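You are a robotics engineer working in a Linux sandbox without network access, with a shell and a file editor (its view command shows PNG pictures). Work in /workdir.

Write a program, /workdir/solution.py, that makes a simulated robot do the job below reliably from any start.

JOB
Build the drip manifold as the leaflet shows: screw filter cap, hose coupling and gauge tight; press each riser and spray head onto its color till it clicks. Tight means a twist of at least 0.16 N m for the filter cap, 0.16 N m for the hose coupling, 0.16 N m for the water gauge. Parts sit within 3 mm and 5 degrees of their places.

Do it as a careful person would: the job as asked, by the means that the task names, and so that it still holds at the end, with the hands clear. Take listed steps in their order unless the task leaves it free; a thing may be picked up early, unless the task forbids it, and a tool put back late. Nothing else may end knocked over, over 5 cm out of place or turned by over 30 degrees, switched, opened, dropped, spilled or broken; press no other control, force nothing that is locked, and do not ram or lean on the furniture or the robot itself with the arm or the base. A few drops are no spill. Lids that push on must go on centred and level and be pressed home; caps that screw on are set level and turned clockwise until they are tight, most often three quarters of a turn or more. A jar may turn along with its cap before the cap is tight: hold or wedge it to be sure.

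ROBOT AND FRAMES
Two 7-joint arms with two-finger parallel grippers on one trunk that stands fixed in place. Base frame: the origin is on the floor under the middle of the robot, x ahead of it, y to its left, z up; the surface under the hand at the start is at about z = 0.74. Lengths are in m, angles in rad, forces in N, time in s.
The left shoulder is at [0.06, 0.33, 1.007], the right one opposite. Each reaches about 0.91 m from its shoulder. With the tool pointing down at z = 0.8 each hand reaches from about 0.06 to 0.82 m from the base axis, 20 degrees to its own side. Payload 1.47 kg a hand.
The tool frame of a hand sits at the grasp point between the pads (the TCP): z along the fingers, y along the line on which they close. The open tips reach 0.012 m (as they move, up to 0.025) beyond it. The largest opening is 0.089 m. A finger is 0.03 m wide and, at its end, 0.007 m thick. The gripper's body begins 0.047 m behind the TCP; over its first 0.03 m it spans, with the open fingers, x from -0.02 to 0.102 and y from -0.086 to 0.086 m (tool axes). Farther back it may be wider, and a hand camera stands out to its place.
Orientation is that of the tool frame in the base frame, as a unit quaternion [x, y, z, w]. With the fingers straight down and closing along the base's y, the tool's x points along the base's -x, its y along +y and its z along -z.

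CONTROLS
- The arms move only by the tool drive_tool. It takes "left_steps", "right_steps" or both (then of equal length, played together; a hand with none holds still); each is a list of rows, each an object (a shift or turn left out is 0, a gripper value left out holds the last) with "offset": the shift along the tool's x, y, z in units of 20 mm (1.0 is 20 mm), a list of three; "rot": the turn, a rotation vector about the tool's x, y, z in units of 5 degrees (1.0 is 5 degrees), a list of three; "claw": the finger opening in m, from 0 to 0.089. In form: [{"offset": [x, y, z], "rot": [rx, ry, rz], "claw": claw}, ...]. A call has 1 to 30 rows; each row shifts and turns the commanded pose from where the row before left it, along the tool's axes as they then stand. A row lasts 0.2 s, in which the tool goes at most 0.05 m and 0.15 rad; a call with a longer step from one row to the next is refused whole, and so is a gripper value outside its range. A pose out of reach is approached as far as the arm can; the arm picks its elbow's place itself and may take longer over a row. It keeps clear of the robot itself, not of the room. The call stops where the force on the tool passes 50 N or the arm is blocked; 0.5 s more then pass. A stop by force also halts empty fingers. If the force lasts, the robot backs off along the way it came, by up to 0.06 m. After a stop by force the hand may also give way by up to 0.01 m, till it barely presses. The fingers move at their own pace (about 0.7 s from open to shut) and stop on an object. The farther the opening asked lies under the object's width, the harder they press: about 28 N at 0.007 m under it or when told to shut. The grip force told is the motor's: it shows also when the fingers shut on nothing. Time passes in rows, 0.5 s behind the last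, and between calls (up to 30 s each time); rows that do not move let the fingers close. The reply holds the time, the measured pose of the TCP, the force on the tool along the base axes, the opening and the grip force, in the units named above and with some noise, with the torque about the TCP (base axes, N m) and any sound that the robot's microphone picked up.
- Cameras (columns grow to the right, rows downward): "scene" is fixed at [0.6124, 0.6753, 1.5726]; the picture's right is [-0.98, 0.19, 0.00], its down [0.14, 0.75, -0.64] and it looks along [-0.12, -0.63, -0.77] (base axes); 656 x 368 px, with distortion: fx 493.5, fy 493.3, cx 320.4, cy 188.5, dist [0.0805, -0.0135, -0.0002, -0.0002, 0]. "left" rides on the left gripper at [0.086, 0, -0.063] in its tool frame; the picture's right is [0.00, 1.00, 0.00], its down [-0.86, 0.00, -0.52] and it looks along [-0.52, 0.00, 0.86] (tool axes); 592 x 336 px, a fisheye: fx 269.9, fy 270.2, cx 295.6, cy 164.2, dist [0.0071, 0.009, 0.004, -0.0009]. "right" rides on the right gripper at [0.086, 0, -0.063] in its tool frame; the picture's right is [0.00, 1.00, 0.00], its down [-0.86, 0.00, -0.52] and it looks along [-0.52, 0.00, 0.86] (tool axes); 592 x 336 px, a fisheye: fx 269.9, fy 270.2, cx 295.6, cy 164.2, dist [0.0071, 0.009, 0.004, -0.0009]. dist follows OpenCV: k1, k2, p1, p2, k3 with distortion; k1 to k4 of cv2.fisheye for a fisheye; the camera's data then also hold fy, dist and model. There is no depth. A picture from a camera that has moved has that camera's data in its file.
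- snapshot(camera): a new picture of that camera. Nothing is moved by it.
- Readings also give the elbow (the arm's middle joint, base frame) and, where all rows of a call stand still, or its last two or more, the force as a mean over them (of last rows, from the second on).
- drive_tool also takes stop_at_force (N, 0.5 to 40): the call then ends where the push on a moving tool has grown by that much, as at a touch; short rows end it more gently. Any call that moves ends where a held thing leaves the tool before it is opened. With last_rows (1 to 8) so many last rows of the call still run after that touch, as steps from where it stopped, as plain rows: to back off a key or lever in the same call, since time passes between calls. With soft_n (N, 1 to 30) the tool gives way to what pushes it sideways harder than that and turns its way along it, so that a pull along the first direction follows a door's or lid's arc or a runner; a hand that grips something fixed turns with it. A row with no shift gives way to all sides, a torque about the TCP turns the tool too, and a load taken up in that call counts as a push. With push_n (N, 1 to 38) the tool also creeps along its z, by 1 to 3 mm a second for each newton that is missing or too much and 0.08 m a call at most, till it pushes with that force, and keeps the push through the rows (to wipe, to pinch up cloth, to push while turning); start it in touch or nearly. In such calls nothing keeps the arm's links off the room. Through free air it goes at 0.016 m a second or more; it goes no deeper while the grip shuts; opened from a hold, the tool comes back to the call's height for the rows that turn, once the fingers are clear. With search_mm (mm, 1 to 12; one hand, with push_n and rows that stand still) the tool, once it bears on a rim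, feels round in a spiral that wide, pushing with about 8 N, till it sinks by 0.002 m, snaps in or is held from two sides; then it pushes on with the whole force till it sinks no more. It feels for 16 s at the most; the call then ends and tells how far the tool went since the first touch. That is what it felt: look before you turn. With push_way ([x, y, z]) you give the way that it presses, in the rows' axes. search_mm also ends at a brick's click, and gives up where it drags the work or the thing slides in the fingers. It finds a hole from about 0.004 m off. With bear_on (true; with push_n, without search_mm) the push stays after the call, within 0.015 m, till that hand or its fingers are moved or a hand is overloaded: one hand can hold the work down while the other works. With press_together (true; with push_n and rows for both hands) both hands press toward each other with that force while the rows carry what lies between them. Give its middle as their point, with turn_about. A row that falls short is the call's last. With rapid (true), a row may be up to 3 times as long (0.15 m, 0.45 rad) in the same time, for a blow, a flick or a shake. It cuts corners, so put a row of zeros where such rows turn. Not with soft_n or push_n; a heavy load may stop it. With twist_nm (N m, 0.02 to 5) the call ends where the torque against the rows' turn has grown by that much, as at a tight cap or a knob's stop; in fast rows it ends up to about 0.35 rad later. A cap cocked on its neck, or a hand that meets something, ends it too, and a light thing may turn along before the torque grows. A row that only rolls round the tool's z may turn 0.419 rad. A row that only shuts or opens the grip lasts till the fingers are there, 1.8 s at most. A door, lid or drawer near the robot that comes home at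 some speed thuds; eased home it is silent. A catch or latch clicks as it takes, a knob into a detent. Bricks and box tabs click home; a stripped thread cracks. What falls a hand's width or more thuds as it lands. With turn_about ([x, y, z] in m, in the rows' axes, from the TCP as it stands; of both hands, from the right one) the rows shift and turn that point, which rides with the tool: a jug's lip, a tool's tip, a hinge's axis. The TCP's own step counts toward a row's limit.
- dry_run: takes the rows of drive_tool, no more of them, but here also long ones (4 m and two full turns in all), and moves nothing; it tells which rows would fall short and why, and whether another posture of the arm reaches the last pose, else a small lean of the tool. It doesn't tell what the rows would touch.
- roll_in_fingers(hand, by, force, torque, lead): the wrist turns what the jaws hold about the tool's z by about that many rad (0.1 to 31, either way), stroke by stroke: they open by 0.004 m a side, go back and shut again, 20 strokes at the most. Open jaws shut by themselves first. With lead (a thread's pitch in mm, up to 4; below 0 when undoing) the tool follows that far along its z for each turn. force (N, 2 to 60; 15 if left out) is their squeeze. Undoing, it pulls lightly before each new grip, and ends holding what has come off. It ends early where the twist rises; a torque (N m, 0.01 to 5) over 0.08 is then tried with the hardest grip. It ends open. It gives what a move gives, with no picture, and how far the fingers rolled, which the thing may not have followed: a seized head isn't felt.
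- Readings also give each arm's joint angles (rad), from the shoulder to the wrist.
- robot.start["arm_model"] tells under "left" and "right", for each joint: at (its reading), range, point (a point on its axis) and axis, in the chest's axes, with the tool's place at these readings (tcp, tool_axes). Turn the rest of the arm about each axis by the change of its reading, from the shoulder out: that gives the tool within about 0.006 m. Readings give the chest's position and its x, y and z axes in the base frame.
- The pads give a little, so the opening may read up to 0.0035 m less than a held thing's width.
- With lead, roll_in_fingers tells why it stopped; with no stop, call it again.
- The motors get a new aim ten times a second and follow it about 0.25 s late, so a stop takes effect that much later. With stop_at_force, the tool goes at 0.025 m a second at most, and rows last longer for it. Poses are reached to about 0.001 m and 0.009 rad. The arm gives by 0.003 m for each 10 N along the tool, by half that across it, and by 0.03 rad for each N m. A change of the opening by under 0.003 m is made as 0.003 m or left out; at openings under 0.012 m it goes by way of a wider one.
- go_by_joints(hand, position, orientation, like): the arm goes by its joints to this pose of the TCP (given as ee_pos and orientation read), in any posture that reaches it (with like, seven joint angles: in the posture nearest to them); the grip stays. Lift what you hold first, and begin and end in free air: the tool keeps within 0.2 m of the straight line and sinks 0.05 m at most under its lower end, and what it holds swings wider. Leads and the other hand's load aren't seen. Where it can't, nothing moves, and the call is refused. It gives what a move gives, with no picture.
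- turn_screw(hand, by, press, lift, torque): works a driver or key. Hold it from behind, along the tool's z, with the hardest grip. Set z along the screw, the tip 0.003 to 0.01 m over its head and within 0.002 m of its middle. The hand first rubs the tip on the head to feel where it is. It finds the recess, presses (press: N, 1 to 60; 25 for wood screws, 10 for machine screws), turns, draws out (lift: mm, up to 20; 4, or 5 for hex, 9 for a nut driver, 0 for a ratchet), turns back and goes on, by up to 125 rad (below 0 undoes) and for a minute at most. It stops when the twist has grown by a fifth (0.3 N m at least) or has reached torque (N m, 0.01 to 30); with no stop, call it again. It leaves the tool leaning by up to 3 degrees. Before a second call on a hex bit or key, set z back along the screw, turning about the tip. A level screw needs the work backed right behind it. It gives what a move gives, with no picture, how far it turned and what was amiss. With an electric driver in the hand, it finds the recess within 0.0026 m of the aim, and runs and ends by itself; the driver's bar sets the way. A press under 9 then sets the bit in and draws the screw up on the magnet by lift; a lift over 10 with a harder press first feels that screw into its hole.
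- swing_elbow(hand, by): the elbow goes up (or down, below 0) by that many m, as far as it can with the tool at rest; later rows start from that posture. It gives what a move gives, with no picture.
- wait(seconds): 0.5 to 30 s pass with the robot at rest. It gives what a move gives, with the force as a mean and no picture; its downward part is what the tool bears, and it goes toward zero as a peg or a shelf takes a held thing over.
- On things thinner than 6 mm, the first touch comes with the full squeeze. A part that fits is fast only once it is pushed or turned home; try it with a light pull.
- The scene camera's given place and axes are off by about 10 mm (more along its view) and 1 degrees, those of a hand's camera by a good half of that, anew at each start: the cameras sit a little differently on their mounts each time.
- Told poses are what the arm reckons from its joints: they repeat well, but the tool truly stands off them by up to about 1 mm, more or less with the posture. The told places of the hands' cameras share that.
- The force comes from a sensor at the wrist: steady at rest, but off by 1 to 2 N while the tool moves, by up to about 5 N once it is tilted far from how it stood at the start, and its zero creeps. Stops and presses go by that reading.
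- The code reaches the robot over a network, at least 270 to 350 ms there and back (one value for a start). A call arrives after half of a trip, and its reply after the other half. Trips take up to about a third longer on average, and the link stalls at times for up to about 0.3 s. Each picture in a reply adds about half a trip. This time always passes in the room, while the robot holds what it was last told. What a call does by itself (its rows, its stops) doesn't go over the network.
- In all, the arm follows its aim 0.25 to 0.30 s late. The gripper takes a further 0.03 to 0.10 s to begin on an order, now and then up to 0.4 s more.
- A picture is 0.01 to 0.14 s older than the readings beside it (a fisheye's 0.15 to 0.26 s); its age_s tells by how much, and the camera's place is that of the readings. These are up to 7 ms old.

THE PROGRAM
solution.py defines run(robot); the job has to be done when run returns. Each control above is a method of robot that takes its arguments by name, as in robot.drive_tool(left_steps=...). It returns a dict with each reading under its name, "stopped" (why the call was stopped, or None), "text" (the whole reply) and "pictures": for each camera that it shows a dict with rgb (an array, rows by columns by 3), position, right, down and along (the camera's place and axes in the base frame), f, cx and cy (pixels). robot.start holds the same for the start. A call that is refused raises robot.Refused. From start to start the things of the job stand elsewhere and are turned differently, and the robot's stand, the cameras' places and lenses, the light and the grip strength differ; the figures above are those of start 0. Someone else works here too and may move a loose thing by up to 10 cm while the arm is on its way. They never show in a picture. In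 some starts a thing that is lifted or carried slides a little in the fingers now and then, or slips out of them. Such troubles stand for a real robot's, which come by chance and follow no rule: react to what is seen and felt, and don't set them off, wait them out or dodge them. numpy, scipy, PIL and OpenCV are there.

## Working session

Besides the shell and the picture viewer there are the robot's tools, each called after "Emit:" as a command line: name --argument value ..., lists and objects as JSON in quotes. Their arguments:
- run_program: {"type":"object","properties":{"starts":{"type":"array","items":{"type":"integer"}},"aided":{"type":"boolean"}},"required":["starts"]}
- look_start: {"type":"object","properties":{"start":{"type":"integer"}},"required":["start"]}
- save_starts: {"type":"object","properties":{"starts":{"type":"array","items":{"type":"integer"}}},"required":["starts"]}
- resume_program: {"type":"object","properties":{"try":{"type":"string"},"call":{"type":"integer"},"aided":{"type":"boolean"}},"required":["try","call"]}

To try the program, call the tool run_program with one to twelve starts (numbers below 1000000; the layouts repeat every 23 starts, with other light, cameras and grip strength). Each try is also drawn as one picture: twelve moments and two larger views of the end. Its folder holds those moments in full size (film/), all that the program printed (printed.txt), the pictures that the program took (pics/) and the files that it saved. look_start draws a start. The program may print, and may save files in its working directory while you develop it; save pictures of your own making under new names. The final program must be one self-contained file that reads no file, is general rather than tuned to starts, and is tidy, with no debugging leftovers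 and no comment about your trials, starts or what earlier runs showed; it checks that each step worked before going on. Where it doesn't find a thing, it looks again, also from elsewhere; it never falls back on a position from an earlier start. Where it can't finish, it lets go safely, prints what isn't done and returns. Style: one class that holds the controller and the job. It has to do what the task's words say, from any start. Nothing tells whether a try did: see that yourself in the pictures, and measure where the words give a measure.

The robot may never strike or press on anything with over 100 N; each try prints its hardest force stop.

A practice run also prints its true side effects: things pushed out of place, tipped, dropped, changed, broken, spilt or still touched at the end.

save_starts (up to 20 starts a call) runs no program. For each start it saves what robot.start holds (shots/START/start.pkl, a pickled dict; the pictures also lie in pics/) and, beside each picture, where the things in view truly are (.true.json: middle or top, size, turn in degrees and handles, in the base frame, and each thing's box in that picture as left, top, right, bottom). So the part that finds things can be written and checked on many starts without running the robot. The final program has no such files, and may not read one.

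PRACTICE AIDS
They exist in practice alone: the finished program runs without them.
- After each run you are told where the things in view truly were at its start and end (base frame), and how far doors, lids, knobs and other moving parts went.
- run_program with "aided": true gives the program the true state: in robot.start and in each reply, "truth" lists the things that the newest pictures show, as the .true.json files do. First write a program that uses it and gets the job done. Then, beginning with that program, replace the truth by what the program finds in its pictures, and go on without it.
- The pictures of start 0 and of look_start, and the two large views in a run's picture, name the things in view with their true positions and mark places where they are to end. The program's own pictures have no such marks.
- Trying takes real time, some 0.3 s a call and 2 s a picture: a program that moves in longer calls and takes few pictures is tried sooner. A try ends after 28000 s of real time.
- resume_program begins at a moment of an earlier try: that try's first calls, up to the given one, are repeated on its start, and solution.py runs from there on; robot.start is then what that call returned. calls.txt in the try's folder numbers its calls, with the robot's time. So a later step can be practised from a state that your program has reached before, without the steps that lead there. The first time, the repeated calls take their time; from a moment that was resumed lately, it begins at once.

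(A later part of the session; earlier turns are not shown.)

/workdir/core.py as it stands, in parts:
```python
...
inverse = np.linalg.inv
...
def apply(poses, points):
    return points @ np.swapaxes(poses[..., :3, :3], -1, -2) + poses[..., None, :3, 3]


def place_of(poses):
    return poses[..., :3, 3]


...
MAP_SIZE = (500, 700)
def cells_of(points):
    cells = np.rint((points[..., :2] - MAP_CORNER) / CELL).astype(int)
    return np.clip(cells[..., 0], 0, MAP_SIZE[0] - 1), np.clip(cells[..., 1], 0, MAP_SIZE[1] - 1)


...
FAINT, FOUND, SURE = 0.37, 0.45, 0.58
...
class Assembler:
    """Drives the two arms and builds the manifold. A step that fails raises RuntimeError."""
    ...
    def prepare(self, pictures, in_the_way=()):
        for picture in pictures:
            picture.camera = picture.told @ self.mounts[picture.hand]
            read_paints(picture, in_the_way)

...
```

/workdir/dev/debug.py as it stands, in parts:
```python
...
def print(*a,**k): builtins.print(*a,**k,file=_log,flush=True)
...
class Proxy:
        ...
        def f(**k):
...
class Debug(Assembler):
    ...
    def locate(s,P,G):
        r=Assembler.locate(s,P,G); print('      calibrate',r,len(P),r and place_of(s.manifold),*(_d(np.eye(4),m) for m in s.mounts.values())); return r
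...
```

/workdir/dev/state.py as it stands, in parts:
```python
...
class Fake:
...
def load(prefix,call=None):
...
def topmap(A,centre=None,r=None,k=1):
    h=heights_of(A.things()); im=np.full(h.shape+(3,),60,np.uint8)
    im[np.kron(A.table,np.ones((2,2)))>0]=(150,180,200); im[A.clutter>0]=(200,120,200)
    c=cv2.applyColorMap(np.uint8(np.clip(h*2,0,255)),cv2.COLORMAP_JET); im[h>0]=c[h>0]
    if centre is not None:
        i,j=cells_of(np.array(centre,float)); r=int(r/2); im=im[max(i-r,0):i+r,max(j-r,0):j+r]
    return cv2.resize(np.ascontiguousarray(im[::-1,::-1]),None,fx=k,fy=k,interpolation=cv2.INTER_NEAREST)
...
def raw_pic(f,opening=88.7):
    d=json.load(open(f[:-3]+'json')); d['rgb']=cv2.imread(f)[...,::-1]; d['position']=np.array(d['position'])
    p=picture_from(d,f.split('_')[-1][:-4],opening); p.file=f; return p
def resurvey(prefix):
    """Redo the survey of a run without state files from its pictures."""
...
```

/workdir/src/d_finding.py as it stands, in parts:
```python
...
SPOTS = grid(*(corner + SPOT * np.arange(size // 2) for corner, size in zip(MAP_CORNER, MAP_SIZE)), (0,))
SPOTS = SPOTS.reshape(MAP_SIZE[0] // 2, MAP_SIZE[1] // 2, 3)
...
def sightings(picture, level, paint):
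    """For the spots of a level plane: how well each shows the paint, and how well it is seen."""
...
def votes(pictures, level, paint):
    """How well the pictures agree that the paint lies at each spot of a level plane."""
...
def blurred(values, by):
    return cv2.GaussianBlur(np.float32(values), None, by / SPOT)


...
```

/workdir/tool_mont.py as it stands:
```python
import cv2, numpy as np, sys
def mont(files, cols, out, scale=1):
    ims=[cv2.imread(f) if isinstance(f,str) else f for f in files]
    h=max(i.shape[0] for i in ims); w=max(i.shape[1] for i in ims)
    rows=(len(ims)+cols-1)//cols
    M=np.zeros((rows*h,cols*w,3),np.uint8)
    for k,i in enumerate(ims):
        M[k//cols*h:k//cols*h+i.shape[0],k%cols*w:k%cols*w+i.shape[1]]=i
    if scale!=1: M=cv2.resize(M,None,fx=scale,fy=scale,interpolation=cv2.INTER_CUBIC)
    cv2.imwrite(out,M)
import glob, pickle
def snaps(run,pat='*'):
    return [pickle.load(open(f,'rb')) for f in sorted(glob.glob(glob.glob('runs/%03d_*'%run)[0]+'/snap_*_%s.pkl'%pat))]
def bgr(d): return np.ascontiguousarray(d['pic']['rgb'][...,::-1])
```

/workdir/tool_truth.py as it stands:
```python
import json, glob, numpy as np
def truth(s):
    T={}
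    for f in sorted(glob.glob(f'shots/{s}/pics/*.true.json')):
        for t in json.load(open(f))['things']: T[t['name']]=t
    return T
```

View /workdir/v/a.png

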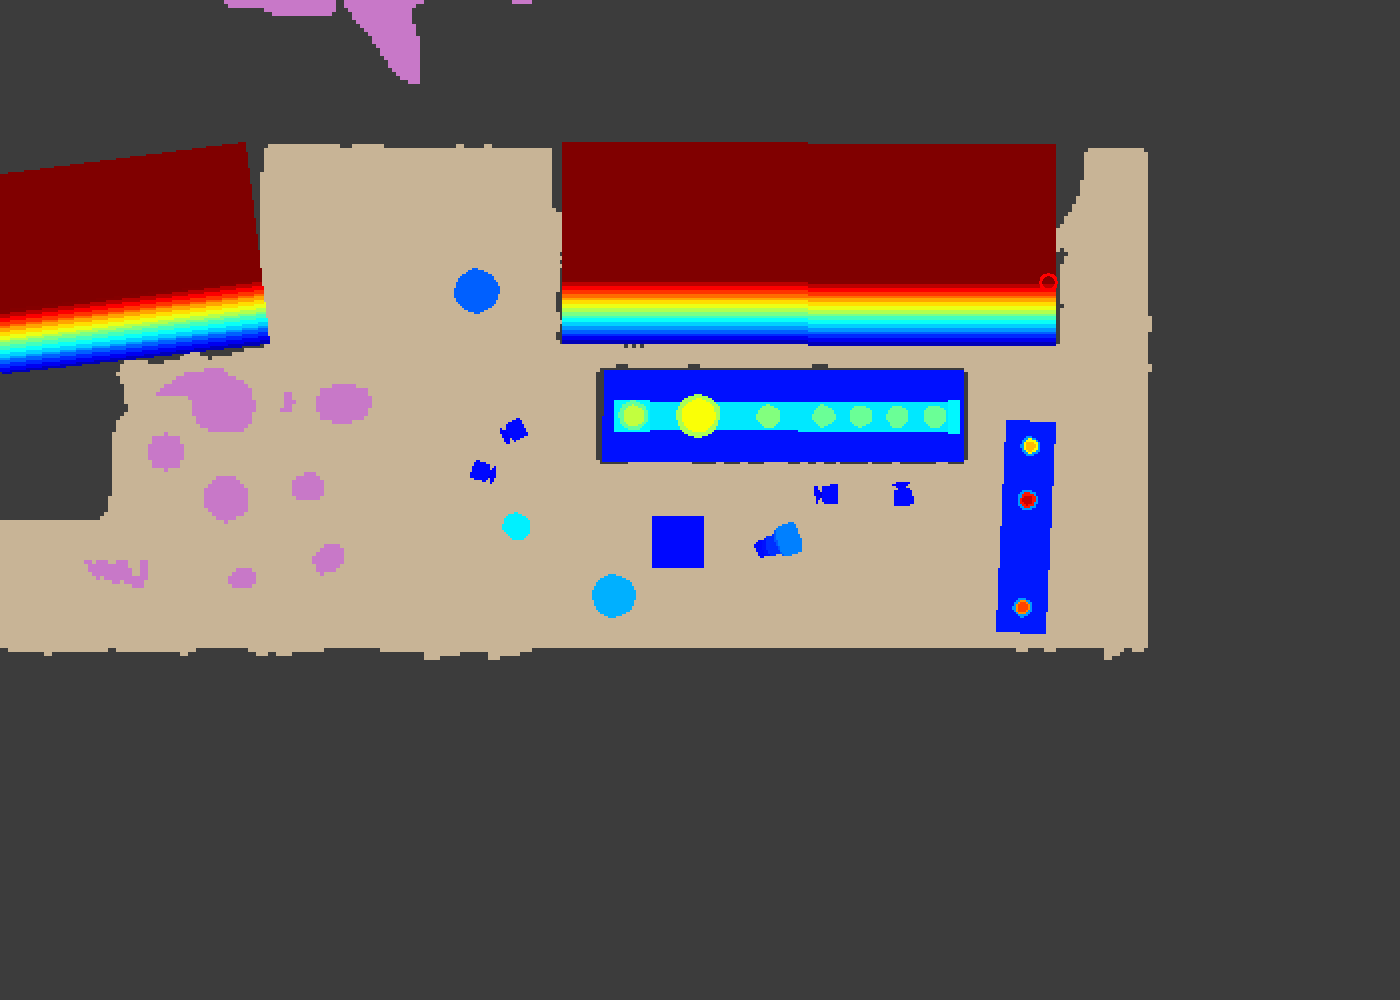

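View /workdir/runs/066_start1/film.png

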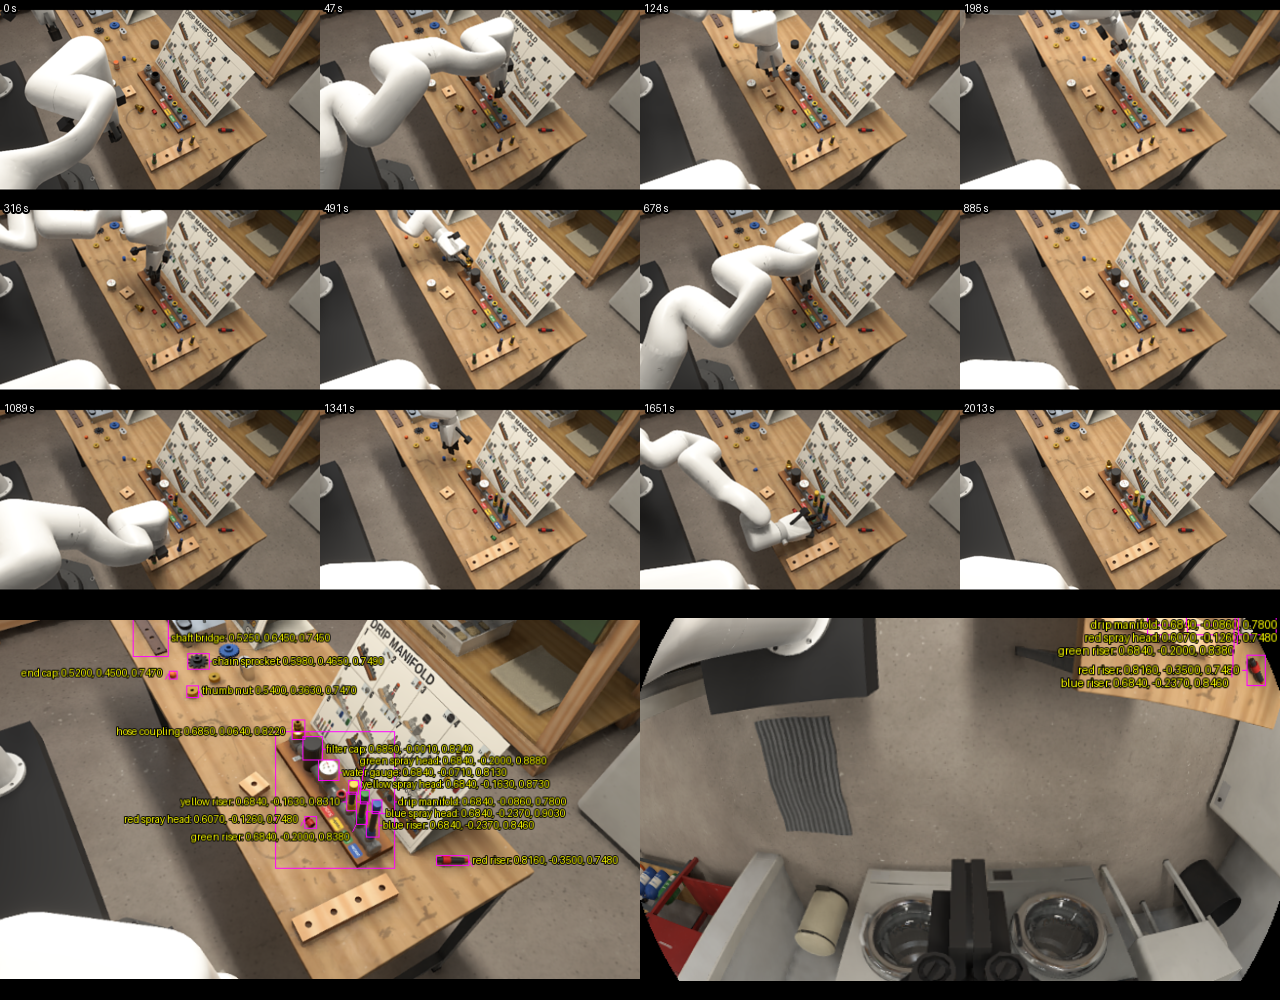

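```bash
cd /workdir; diff <(sed -n '/^def leaflets/,/return shape/p' src_ctx14/d_finding.py) <(sed -n '/^def leaflets/,/return shape/p' src/d_finding.py); cat > v/t2.py <<'E'
exec(open('dev/state.py').read())
import sys
run=sys.argv[1]
A=resurvey(run); P=A.pics
A.prepare(P)
bare = sum(fit * (seen > 0.2) for fit, seen in (sightings(p, 0, 'wood') for p in P)) > 0.8
w=blurred(votes(P, 0, 'white'), 6)
behind = np.abs(apply(inverse(A.manifold), SPOTS)[..., 1] - 95) < 50
paper = behind & (w > np.where(bare, 0.64, 0.25))
im=np.vstack([np.dstack([np.uint8(w*255)]*3)[::-1,::-1][20:170],np.dstack([np.uint8(bare)*120,np.uint8(behind)*80,np.uint8(paper)*255])[::-1,::-1][20:170]])
cv2.imwrite('v/a.png',cv2.resize(im,None,fx=3,fy=3,interpolation=cv2.INTER_NEAREST))
E
./py v/t2.py 066_start1
```

```text
2c2
<     """The shapes of the sheets of paper that lean back behind the line of the manifold."""
---
>     """The shapes of the sheets of paper that lean back behind the line of the manifold, a little askew to it."""
4,5c4,5
<     spots = apply(inverse(manifold), SPOTS)
<     paper = ~bare & (blurred(votes(pictures, 0, 'white'), 6) > 0.25) & (np.abs(spots[..., 1] - 95) < 50)
---
>     behind = np.abs(apply(inverse(manifold), SPOTS)[..., 1] - 95) < 50
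>     paper = behind & (blurred(votes(pictures, 0, 'white'), 6) > np.where(bare, 0.64, 0.25))
7,10c7,13
<     count, labels = cv2.connectedComponents(cv2.dilate(np.uint8(paper), np.ones((9, 9))))
<     shape = []
<     for sheet in (spots[paper & (labels == k)] for k in range(1, count)):
<         (left, front, _), right = np.percentile(sheet, 0.5, axis=0) - SPOT, sheet[:, 0].max() + SPOT
---
>     count, labels = cv2.connectedComponents(cv2.dilate(np.uint8(paper), np.ones((23, 23))))
>     shape, headings = [], manifold @ about(Z, np.linspace(-8, 8, 33))
>     for sheet in (paper & (labels == k) for k in range(1, count)):
>         depths = apply(inverse(headings), SPOTS[sheet])[..., 1]
>         heading = headings[(depths.mean(1) - np.percentile(depths, 0.5, axis=1)).argmin()]
>         spots = apply(inverse(heading), SPOTS)
>         (left, front, _), right = np.percentile(spots[sheet], 0.5, axis=0) - SPOT, spots[sheet, 0].max() + SPOT
12,13c15,16
<         if len(sheet) * SPOT ** 2 > 3000 and bare[before].mean() > 0.15:
<             at = manifold @ pose(front * Y)
---
>         if sheet.sum() * SPOT ** 2 > 3000 and bare[before].mean() > 0.15:
>             at = heading @ pose(front * Y)
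```

View /workdir/v/a.png

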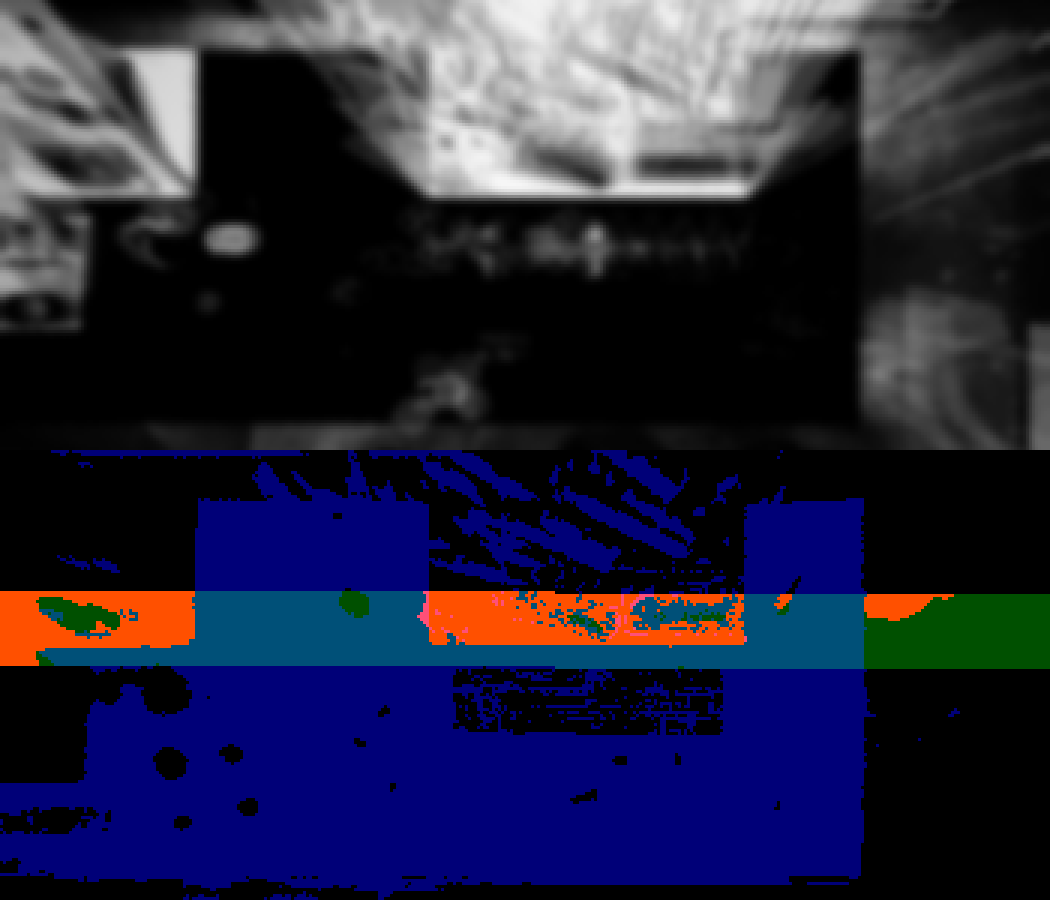

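```bash
cd /workdir; ls -dt v/*/ ; ls -t v | head -30; ls runs | sed 's/_start.*//' | sort | uniq -c | tail -22 | tr '\n' ' '; df -h /workdir | tail -1
```

```text
v/S/
a.png
t2.py
t1.py
s268b.py
carry_b.png
carry_b.pkl
carry_a.png
carry_a.pkl
e23.py
carry2.py
e22.py
e21.py
carry.py
e20.py
e19.py
leaf2.py
m.png
leaf.py
S
cache.py
A268.pkl
s268.py
fallstat.py
falls.py
slips.py
final_v4.py
st.py
astray.py
aims.py
m.py
      1 045       1 046      12 047       1 048       1 049       4 050       4 051      12 052       1 053       1 054       4 055       2 056      12 057      11 058       3 059       3 060       2 061      12 062      12 063       6 064       1 065       8 066 /dev/vda        252G   12G   70G  15% /
```

```bash
cd /workdir; cat src/a_geometry.py | sed -n 1,208p
```

```text
"""Build the drip manifold with two arms and their hand cameras.

Lengths are in mm, along the robot's base axes, with z = 0 on the table top. Poses are 4 x 4
matrices, often stacked. A part's own z is its axis, starting at the end that goes on first.
"""
from types import SimpleNamespace as Record

import cv2
import numpy as np
from scipy.spatial.transform import Rotation

HANDS = ('left', 'right')
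TABLE = np.array([0.0, 0.0, 0.74])
X, Y, Z = np.eye(3)
inverse = np.linalg.inv


# ---------------------------------------------------------------- geometry

def pose(place=(0, 0, 0), turn=(0, 0, 0)):
    """Poses from places and rotation vectors."""
    place, turn = np.broadcast_arrays(np.asarray(place, float), np.asarray(turn, float))
    result = np.tile(np.eye(4), place.shape[:-1] + (1, 1))
    turned = Rotation.from_rotvec(turn.reshape(-1, 3).copy()).as_matrix()
    result[..., :3, :3] = turned.reshape(place.shape + (3,))
    result[..., :3, 3] = place
    return result


def about(axis, degrees):
    return pose(turn=np.radians(degrees)[..., None] * axis)


def raised(poses, by):
    return pose(np.asarray(by, float)[..., None] * Z) @ poses


def apply(poses, points):
    return points @ np.swapaxes(poses[..., :3, :3], -1, -2) + poses[..., None, :3, 3]


def place_of(poses):
    return poses[..., :3, 3]


def turn_of(poses):
    turns = Rotation.from_matrix(poses[..., :3, :3].reshape(-1, 3, 3)).as_rotvec()
    return turns.reshape(poses.shape[:-2] + (3,))


def length(vectors):
    return np.sqrt(np.einsum('...i,...i', vectors, vectors))


def unit(vectors):
    return vectors / (length(vectors)[..., None] + 1e-12)


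def grid(*axes):
    """Every combination of the given values, one in each row."""
    return np.stack(np.meshgrid(*axes, indexing='ij'), -1).reshape(-1, len(axes)).astype(float)


def gap(one, other):
    """The distance between two poses, and the angle between them in degrees."""
    move = inverse(one) @ other
    return length(place_of(move)), np.degrees(length(turn_of(move)))


def stood_on(at, place):
    """The pose moved to the place and set upright by the shortest turn."""
    axis = at[:3, 2]
    return pose(place, unit(np.cross(axis, Z)) * np.arccos(min(axis[2], 1))) @ pose(-place_of(at)) @ at


def headed_like(at, other):
    """The pose moved to the other's place and turned about the vertical till its z has the same heading."""
    (x, y), (u, v) = at[:2, 2], other[:2, 2]
    return pose(place_of(other), np.arctan2(x * v - y * u, x * u + y * v + 1e-6) * Z) @ pose(-place_of(at)) @ at


def divided(poses, step=45.0, angle=0.135):
    """The same path with its steps cut short enough, each a straight line and an even turn."""
    path = [poses[0]]
    for begin, end in zip(poses, poses[1:]):
        move = inverse(begin) @ end
        shift, turn = place_of(move), turn_of(move)
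        count = int(np.ceil(max(length(shift) / step, length(turn) / angle, 1e-6)))
        shares = np.arange(1, count + 1)[:, None] / count
        path.extend(begin @ pose(shares * shift, shares * turn))


def rows_along(path):
    """The rows of drive_tool that lead through these poses."""
    moves = inverse(path[:-1]) @ path[1:]
    return [{'offset': (shift / 20).tolist(), 'rot': (np.degrees(turn) / 5).tolist()}
            for shift, turn in zip(place_of(moves), turn_of(moves))]


# ---------------------------------------------------------------- the arm and its hand

POINTING_DOWN = about(Y, 180)
CAMERA = pose((86, 0, -62.8)) @ about(Y, -31.17) @ about(Z, 90)
OPEN = 89.0


def arm_from(start, hand):
    """The arm's joints as twists, from the model that the robot gives."""
    model = start['arm_model'][hand]
    chest = pose(1000 * (start['chest position'] - TABLE))
    chest[:3, :3] = np.transpose(start['chest axes'])
    points = apply(chest, 1000 * np.array(model['point']))
    axes = unit(model['axis'] @ chest[:3, :3].T)
    twists = np.zeros((7, 4, 4))
    twists[:, :3, :3] = np.cross(np.eye(3), axes[:, None])
    twists[:, :3, 3] = np.cross(points, axes)
    turn = Rotation.from_matrix(np.transpose(model['tool_axes'])).as_rotvec()
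    low, high = np.transpose(model['range'])
    return Record(at=np.array(model['at']), low=low, high=high, points=points, axes=axes,
                  twists=twists, tool=chest @ pose(1000 * np.array(model['tcp']), turn))


def forward(arm, joints):
    """The tool's pose and each joint's point and axis, for every row of joint angles."""
    link, points, axes = np.eye(4), [], []
    for k, twist in enumerate(arm.twists):
        angle = (joints[:, k] - arm.at[k])[:, None, None]
        link = link @ (np.eye(4) + np.sin(angle) * twist + (1 - np.cos(angle)) * (twist @ twist))
        points.append(link[:, :3, :3] @ arm.points[k] + place_of(link))
        axes.append(link[:, :3, :3] @ arm.axes[k])
    return link @ arm.tool, np.stack(points, 1), np.stack(axes, 1)


def backward(arm, goals, seeds, rounds=18):
    """Joint angles near the seeds that reach the goals, and whether they do so with room left."""
    joints = np.array(np.broadcast_to(seeds, (len(goals), 7)))
    low, high = arm.low + 0.12, arm.high - 0.12
    low[3], low[5], high[3], high[5] = 0.55, 0.2, 2.7, 2.6
    for _ in range(rounds):
        tools, points, axes = forward(arm, joints)
        way = tools[:, :3, 2]
        miss = np.hstack([place_of(goals) - place_of(tools), 200 * (goals[:, :3, 2] - way)])
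        effect = np.concatenate([np.cross(axes, place_of(tools)[:, None] - points),
                                 200 * np.cross(axes, way[:, None])], 2)[:, :6]
        pull = np.linalg.solve(np.swapaxes(effect, 1, 2) @ effect + 150 * np.eye(6), miss[..., None])
        step = (effect @ pull)[..., 0]
        step *= np.minimum(1, 0.5 / (np.abs(step).max(1, keepdims=True) + 1e-9))
        joints[:, :6] = np.clip(joints[:, :6] + step, low[:6], high[:6])
    tools = forward(arm, joints)[0]
    across = np.einsum('ni,nij->nj', goals[:, :3, 0], tools[:, :3, :2])
    joints[:, 6] += np.arctan2(across[:, 1], across[:, 0]) * np.sign(arm.axes[6] @ arm.tool[:3, 2])
    return joints, (length(miss) < 1) & (low[6] < joints[:, 6]) & (joints[:, 6] < high[6])


def within_reach(arm, tools, joints, shifts):
    """The poses shifted, and drawn toward the shoulder where need be; their joints, and whether all are reached."""
    over, inward = pose(shifts) @ tools, unit((arm.points[0] - place_of(tools)) * (1, 1, 0))
    for _ in range(7):
        joints, reached = backward(arm, over, joints, 6)
        reached |= length(shifts) < 2
        if reached.all():
            return over, joints, True
        over = pose(15 * inward * ~reached[:, None]) @ over
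    return pose(shifts) @ tools, joints, False


def fingertip(opening):
    """How far the fingertips reach beyond the tool's origin."""
    return np.interp(opening, (0, 16, 30, 45, 60, OPEN), (24.2, 25.3, 25.2, 23.7, 21, 12.6))


def touching_poses():
    """Poses of the shut hand with its fingertips down on the origin, and a cost for leaning."""
    yaws, leans = grid(np.arange(0, 360, 15), (0, -16, 16, -28, 28)).T
    tools = about(Z, yaws) @ POINTING_DOWN @ about(X, leans)
    corners = fingertip(0) * Z - 6 * np.sign(tools[:, 2, 1].round(3))[:, None] * Y
    return tools @ pose(-corners), np.abs(leans) / 16


def skin(low, high, step):
    """Points over the faces of a box, no farther apart than the step."""
    points = grid(*(np.linspace(a, b, int(np.ceil((b - a) / step)) + 1) for a, b in zip(low, high)))
    return points[((points == low) | (points == high)).any(1)]


def finger_points(opening):
    inner, tip = opening / 2, fingertip(opening)
    finger = np.vstack([skin((-15, inner, tip - 9), (15, inner + 7, tip), 10),
                        skin((-15, inner, -4), (15, inner + 14, tip - 10), 11)])
    return np.vstack([finger, finger * (1, -1, 1), skin((-15, -inner - 18, -35), (15, inner + 18, -14), 11)])


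def body_points(opening):
    knuckle = min(opening / 2 + 52, 87)
    return np.vstack([skin(low, high, 19) for low, high in (
        ((-9, -knuckle, -70), (9, knuckle, -34)), ((-27, -54, -60), (27, 54, -45)),
        ((-33, -55, -160), (33, 55, -70)), ((-58, -19, -118), (-45, 19, -80)),
        ((45, -15, -115), (64, 15, -100)), ((74, -15, -96), (112, 15, -64)))])


def link_points(arm, joints):
    """Middles of balls that cover the wrist and the forearm."""
    tools, points, _ = forward(arm, joints)
    shares = np.linspace(0, 1, 7)[:, None]
    forearm = points[:, None, 3] * shares + points[:, None, 4] * (1 - shares)
    return np.concatenate([apply(tools, grid((0,), (0,), (-185, -245))), forearm], 1)
```

```bash
cd /workdir; cat > v/leafcache.py <<'E'
exec(open('dev/state.py').read())
import sys
os.makedirs('v/L',exist_ok=True)
runs=sorted(r for p in ('047','052','057','058','062','063','064','066') for r in glob.glob(f'runs/{p}_*'))
for run in runs[int(sys.argv[1])::2]:
    out='v/L/'+os.path.basename(run)+'.pkl'
    if os.path.exists(out): continue
    try:
        s=int(run.split('start')[1])%23
        A=Assembler(Fake(pickle.load(open(f'shots/{s}/start.pkl','rb'))))
        F=[f for f in sorted(glob.glob(run+'/pics/*.png'),key=lambda f:int(f.split('/')[-1].split('_')[0])) if 'scene' not in f]
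        P=[raw_pic(f) for f in F[:16]]
        R={}
        for key,fit,use,least in (('first',P[:2],P[:2],FAINT),('all',P[2:],P,FOUND)):
            if not A.locate(fit,least): break
            A.prepare(use)
            R[key]=(A.manifold,np.float16(sum(fit*(seen>0.2) for fit,seen in (sightings(p,0,'wood') for p in use))),np.float16(votes(use,0,'white')))
        pickle.dump(R,open(out,'wb')); print(run,list(R),flush=True)
    except Exception as e: print(run,'ERR',e)
E
(OMP_NUM_THREADS=1 ./py v/leafcache.py 0 > v/lc0.txt 2>&1 &) ; (OMP_NUM_THREADS=1 ./py v/leafcache.py 1 > v/lc1.txt 2>&1 &) ; 
grep -nE "hose coupling|confirm|TRUE part" runs/066_start15/log.txt | sed -n '/== hose coupling loose/,$p' | head -40 | cut -c1-200; grep -n "search hose" runs/066_start15/log.txt | head -1
```

```text
208:== hose coupling loose call 170 t 322.8 cpu 38
212:174 snapshot left TRUE man [570. 145.] -95.0 TRUE part [401. 359.  13.] -67.0 104
213:      confirm 0.41 [507.5  583.61  20.  ] moved [-2.13 -0.73 -0.  ] axis [0. 0. 1.] 1.0
215:176 snapshot left TRUE man [570. 145.] -95.0 TRUE part [401. 359.  13.] -67.0 104
216:      confirm 0.34 [506.76 583.75  20.  ] moved [-0.74  0.14 -0.  ] axis [0. 0. 1.] 1.0
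217:      search hose coupling 0.37 (array([505.85, 574.43,  13.1 ]), array([-0.7 , -0.67, -0.24]))
218:      search hose coupling 0.00 None
219:Setback: the hose coupling is not where it was.
220:== hose coupling lost call 176 t 331.7 cpu 39
222:179 snapshot left TRUE man [570. 145.] -95.0 TRUE part [401. 359.  13.] -67.0 104
223:      search hose coupling 0.59 (array([438.54, 562.62,  20.  ]), array([0., 0., 1.]))
224:== hose coupling loose call 179 t 336.5 cpu 40
228:183 snapshot left TRUE man [570. 145.] -95.0 TRUE part [401. 359.  13.] -67.0 104
229:      confirm 0.32 [439.2  562.72  20.  ] moved [ 0.66  0.1  -0.  ] axis [0. 0. 1.] 1.0
230:      search hose coupling 0.29 (array([509.81, 581.75,  20.  ]), array([0., 0., 1.]))
231:      search hose coupling 0.00 None
232:Setback: the hose coupling is not where it was.
233:== hose coupling lost call 183 t 348.2 cpu 43
235:186 snapshot left TRUE man [570. 145.] -95.0 TRUE part [401. 359.  13.] -67.0 104
236:      search hose coupling 0.46 (array([527.73,  83.69,  13.1 ]), array([-0.16,  0.96, -0.24]))
237:      search hose coupling 0.50 (array([523.32,  73.94,  31.1 ]), array([-0.22, -0.95, -0.24]))
239:189 snapshot left TRUE man [570. 145.] -95.0 TRUE part [401. 359.  13.] -67.0 104
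240:      search hose coupling 0.39 (array([607.22, 317.22,  13.1 ]), array([ 0.97, -0.01, -0.24]))
241:      search hose coupling 0.50 (array([523.32,  73.94,  31.1 ]), array([-0.22, -0.95, -0.24]))
243:192 snapshot left TRUE man [570. 145.] -95.0 TRUE part [401. 359.  13.] -67.0 104
244:      search hose coupling 0.30 (array([507.41, -41.85,  13.1 ]), array([ 0.73,  0.64, -0.24]))
245:      search hose coupling 0.38 (array([525.01,  74.58,  31.1 ]), array([-0.43, -0.87, -0.24]))
247:195 snapshot left TRUE man [570. 145.] -95.0 TRUE part [401. 359.  13.] -67.0 104
248:      search hose coupling 0.30 (array([507.41, -41.85,  13.1 ]), array([ 0.73,  0.64, -0.24]))
249:      search hose coupling 0.38 (array([525.01,  74.58,  31.1 ]), array([-0.43, -0.87, -0.24]))
251:198 snapshot left TRUE man [570. 145.] -95.0 TRUE part [401. 359.  13.] -67.0 104
252:      search hose coupling 0.00 None
253:      search hose coupling 0.32 (array([525.6 ,  74.45,  31.1 ]), array([-0.5 , -0.83, -0.24]))
255:201 snapshot left TRUE man [570. 145.] -95.0 TRUE part [401. 359.  13.] -67.0 104
256:      search hose coupling 0.39 (array([539.67,  62.34,  13.1 ]), array([ 0.9 , -0.37, -0.24]))
257:      search hose coupling 0.28 (array([539.2 ,  64.19,  31.1 ]), array([ 0.96, -0.16, -0.24]))
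259:204 snapshot left TRUE man [570. 145.] -95.0 TRUE part [401. 359.  13.] -67.0 104
260:      search hose coupling 0.36 (array([532.4 ,  63.62,  13.1 ]), array([-0.07, -0.97, -0.24]))
261:      search hose coupling 0.32 (array([539.15,  64.2 ,  31.1 ]), array([ 0.96, -0.13, -0.24]))
264:209 snapshot right TRUE man [570. 145.] -95.0 TRUE part [401. 359.  13.] -67.0 104
36:      search hose coupling 0.47 (array([509.63, 584.34,  20.  ]), array([0., 0., 1.]))
```

```bash
cd /workdir; cat > v/t1.py <<'E'
exec(open('dev/state.py').read())
import sys
A=load(sys.argv[1],int(sys.argv[2]))
im=topmap(A,k=2)
def mark(im,p,k=2,c=(0,0,255)):
    i,j=cells_of(np.array(p,float)); cv2.circle(im,(int((MAP_SIZE[1]-1-j)*k),int((MAP_SIZE[0]-1-i)*k)),8,c,2)
for p in sys.argv[3:]: mark(im,(*map(float,p.split(',')),0))
cv2.imwrite('v/a.png',cv2.resize(im,None,fx=0.7,fy=0.7,interpolation=cv2.INTER_AREA)); print(im.shape, len(A.fixtures), place_of(A.manifold))
E
./py v/t1.py 066_start15 47 401,359; sed -n 30,50p runs/066_start15/log.txt | cut -c1-200; cat v/lc0.txt v/lc1.txt | wc -l
```

```text
(1000, 1400, 3) 6 [569.96 143.87  -0.1 ]
44 snapshot right TRUE man [570. 145.] -95.0
46 r 13  t 73.3 [559.7  68.8 175.4] F [0.1 0.1 0.1] T [-0.01  0.01  0.  ] w 88.7 q [ 0.65  0.63  0.03  1.3  -0.02  1.21  1.99] 
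47 snapshot right TRUE man [570. 145.] -95.0
      calibrate True 14 [569.96 143.87  -0.1 ] [-2.36  3.09 16.15 -0.24 -0.08 -0.2 ] [ 2.84  1.94 -1.26  0.31 -0.52 -0.31]
      search filter screen 0.65 (array([496.11, 501.8 ,  23.  ]), array([0., 0., 1.]))
      search filter cap 0.91 (array([434.19,  54.36,  14.  ]), array([0., 0., 1.]))
      search hose coupling 0.47 (array([509.63, 584.34,  20.  ]), array([0., 0., 1.]))
      search hose coupling 0.31 (array([527.05,  66.55,  31.1 ]), array([-0.08, -0.97, -0.24]))
      search water gauge 0.89 (array([413.86, 469.56,  18.95]), array([0., 0., 1.]))
      search red riser 0.86 (array([432.6 , -67.02,   8.73]), array([ 0.77, -0.63, -0.1 ]))
      search yellow riser 0.30 (array([593.45, 354.56,   8.43]), array([ 0.01, -1.  , -0.07]))
      search yellow riser 0.31 (array([535.49,  74.51,  65.5 ]), array([0., 0., 1.]))
      search green riser 0.74 (array([ 412.3 , -150.88,   55.  ]), array([0., 0., 1.]))
      search blue riser 0.75 (array([ 520.32, -152.97,   62.5 ]), array([0., 0., 1.]))
      search red spray head 0.67 (array([ 516.37, -208.34,    8.3 ]), array([ 0.81, -0.59,  0.  ]))
      search yellow spray head 0.65 (array([596.62, 374.09,   8.3 ]), array([1.  , 0.06, 0.  ]))
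      search green spray head 0.73 (array([494.35, -67.06,   8.3 ]), array([-0.92,  0.4 ,  0.  ]))
      search blue spray head 0.76 (array([454.02, 320.26,   8.3 ]), array([0.28, 0.96, 0.  ]))
      refit 0.41 [-4.79  0.38  0.   -0.6 ] at [455.21 220.38] -0.60
      refit 0.41 [ -3.98   2.66   0.   -30.27] at [455.22 220.31] -0.27
      refit 0.37 [-2.05  4.33  0.   28.97] at [455.22 220.4 ] 88.97
0
```

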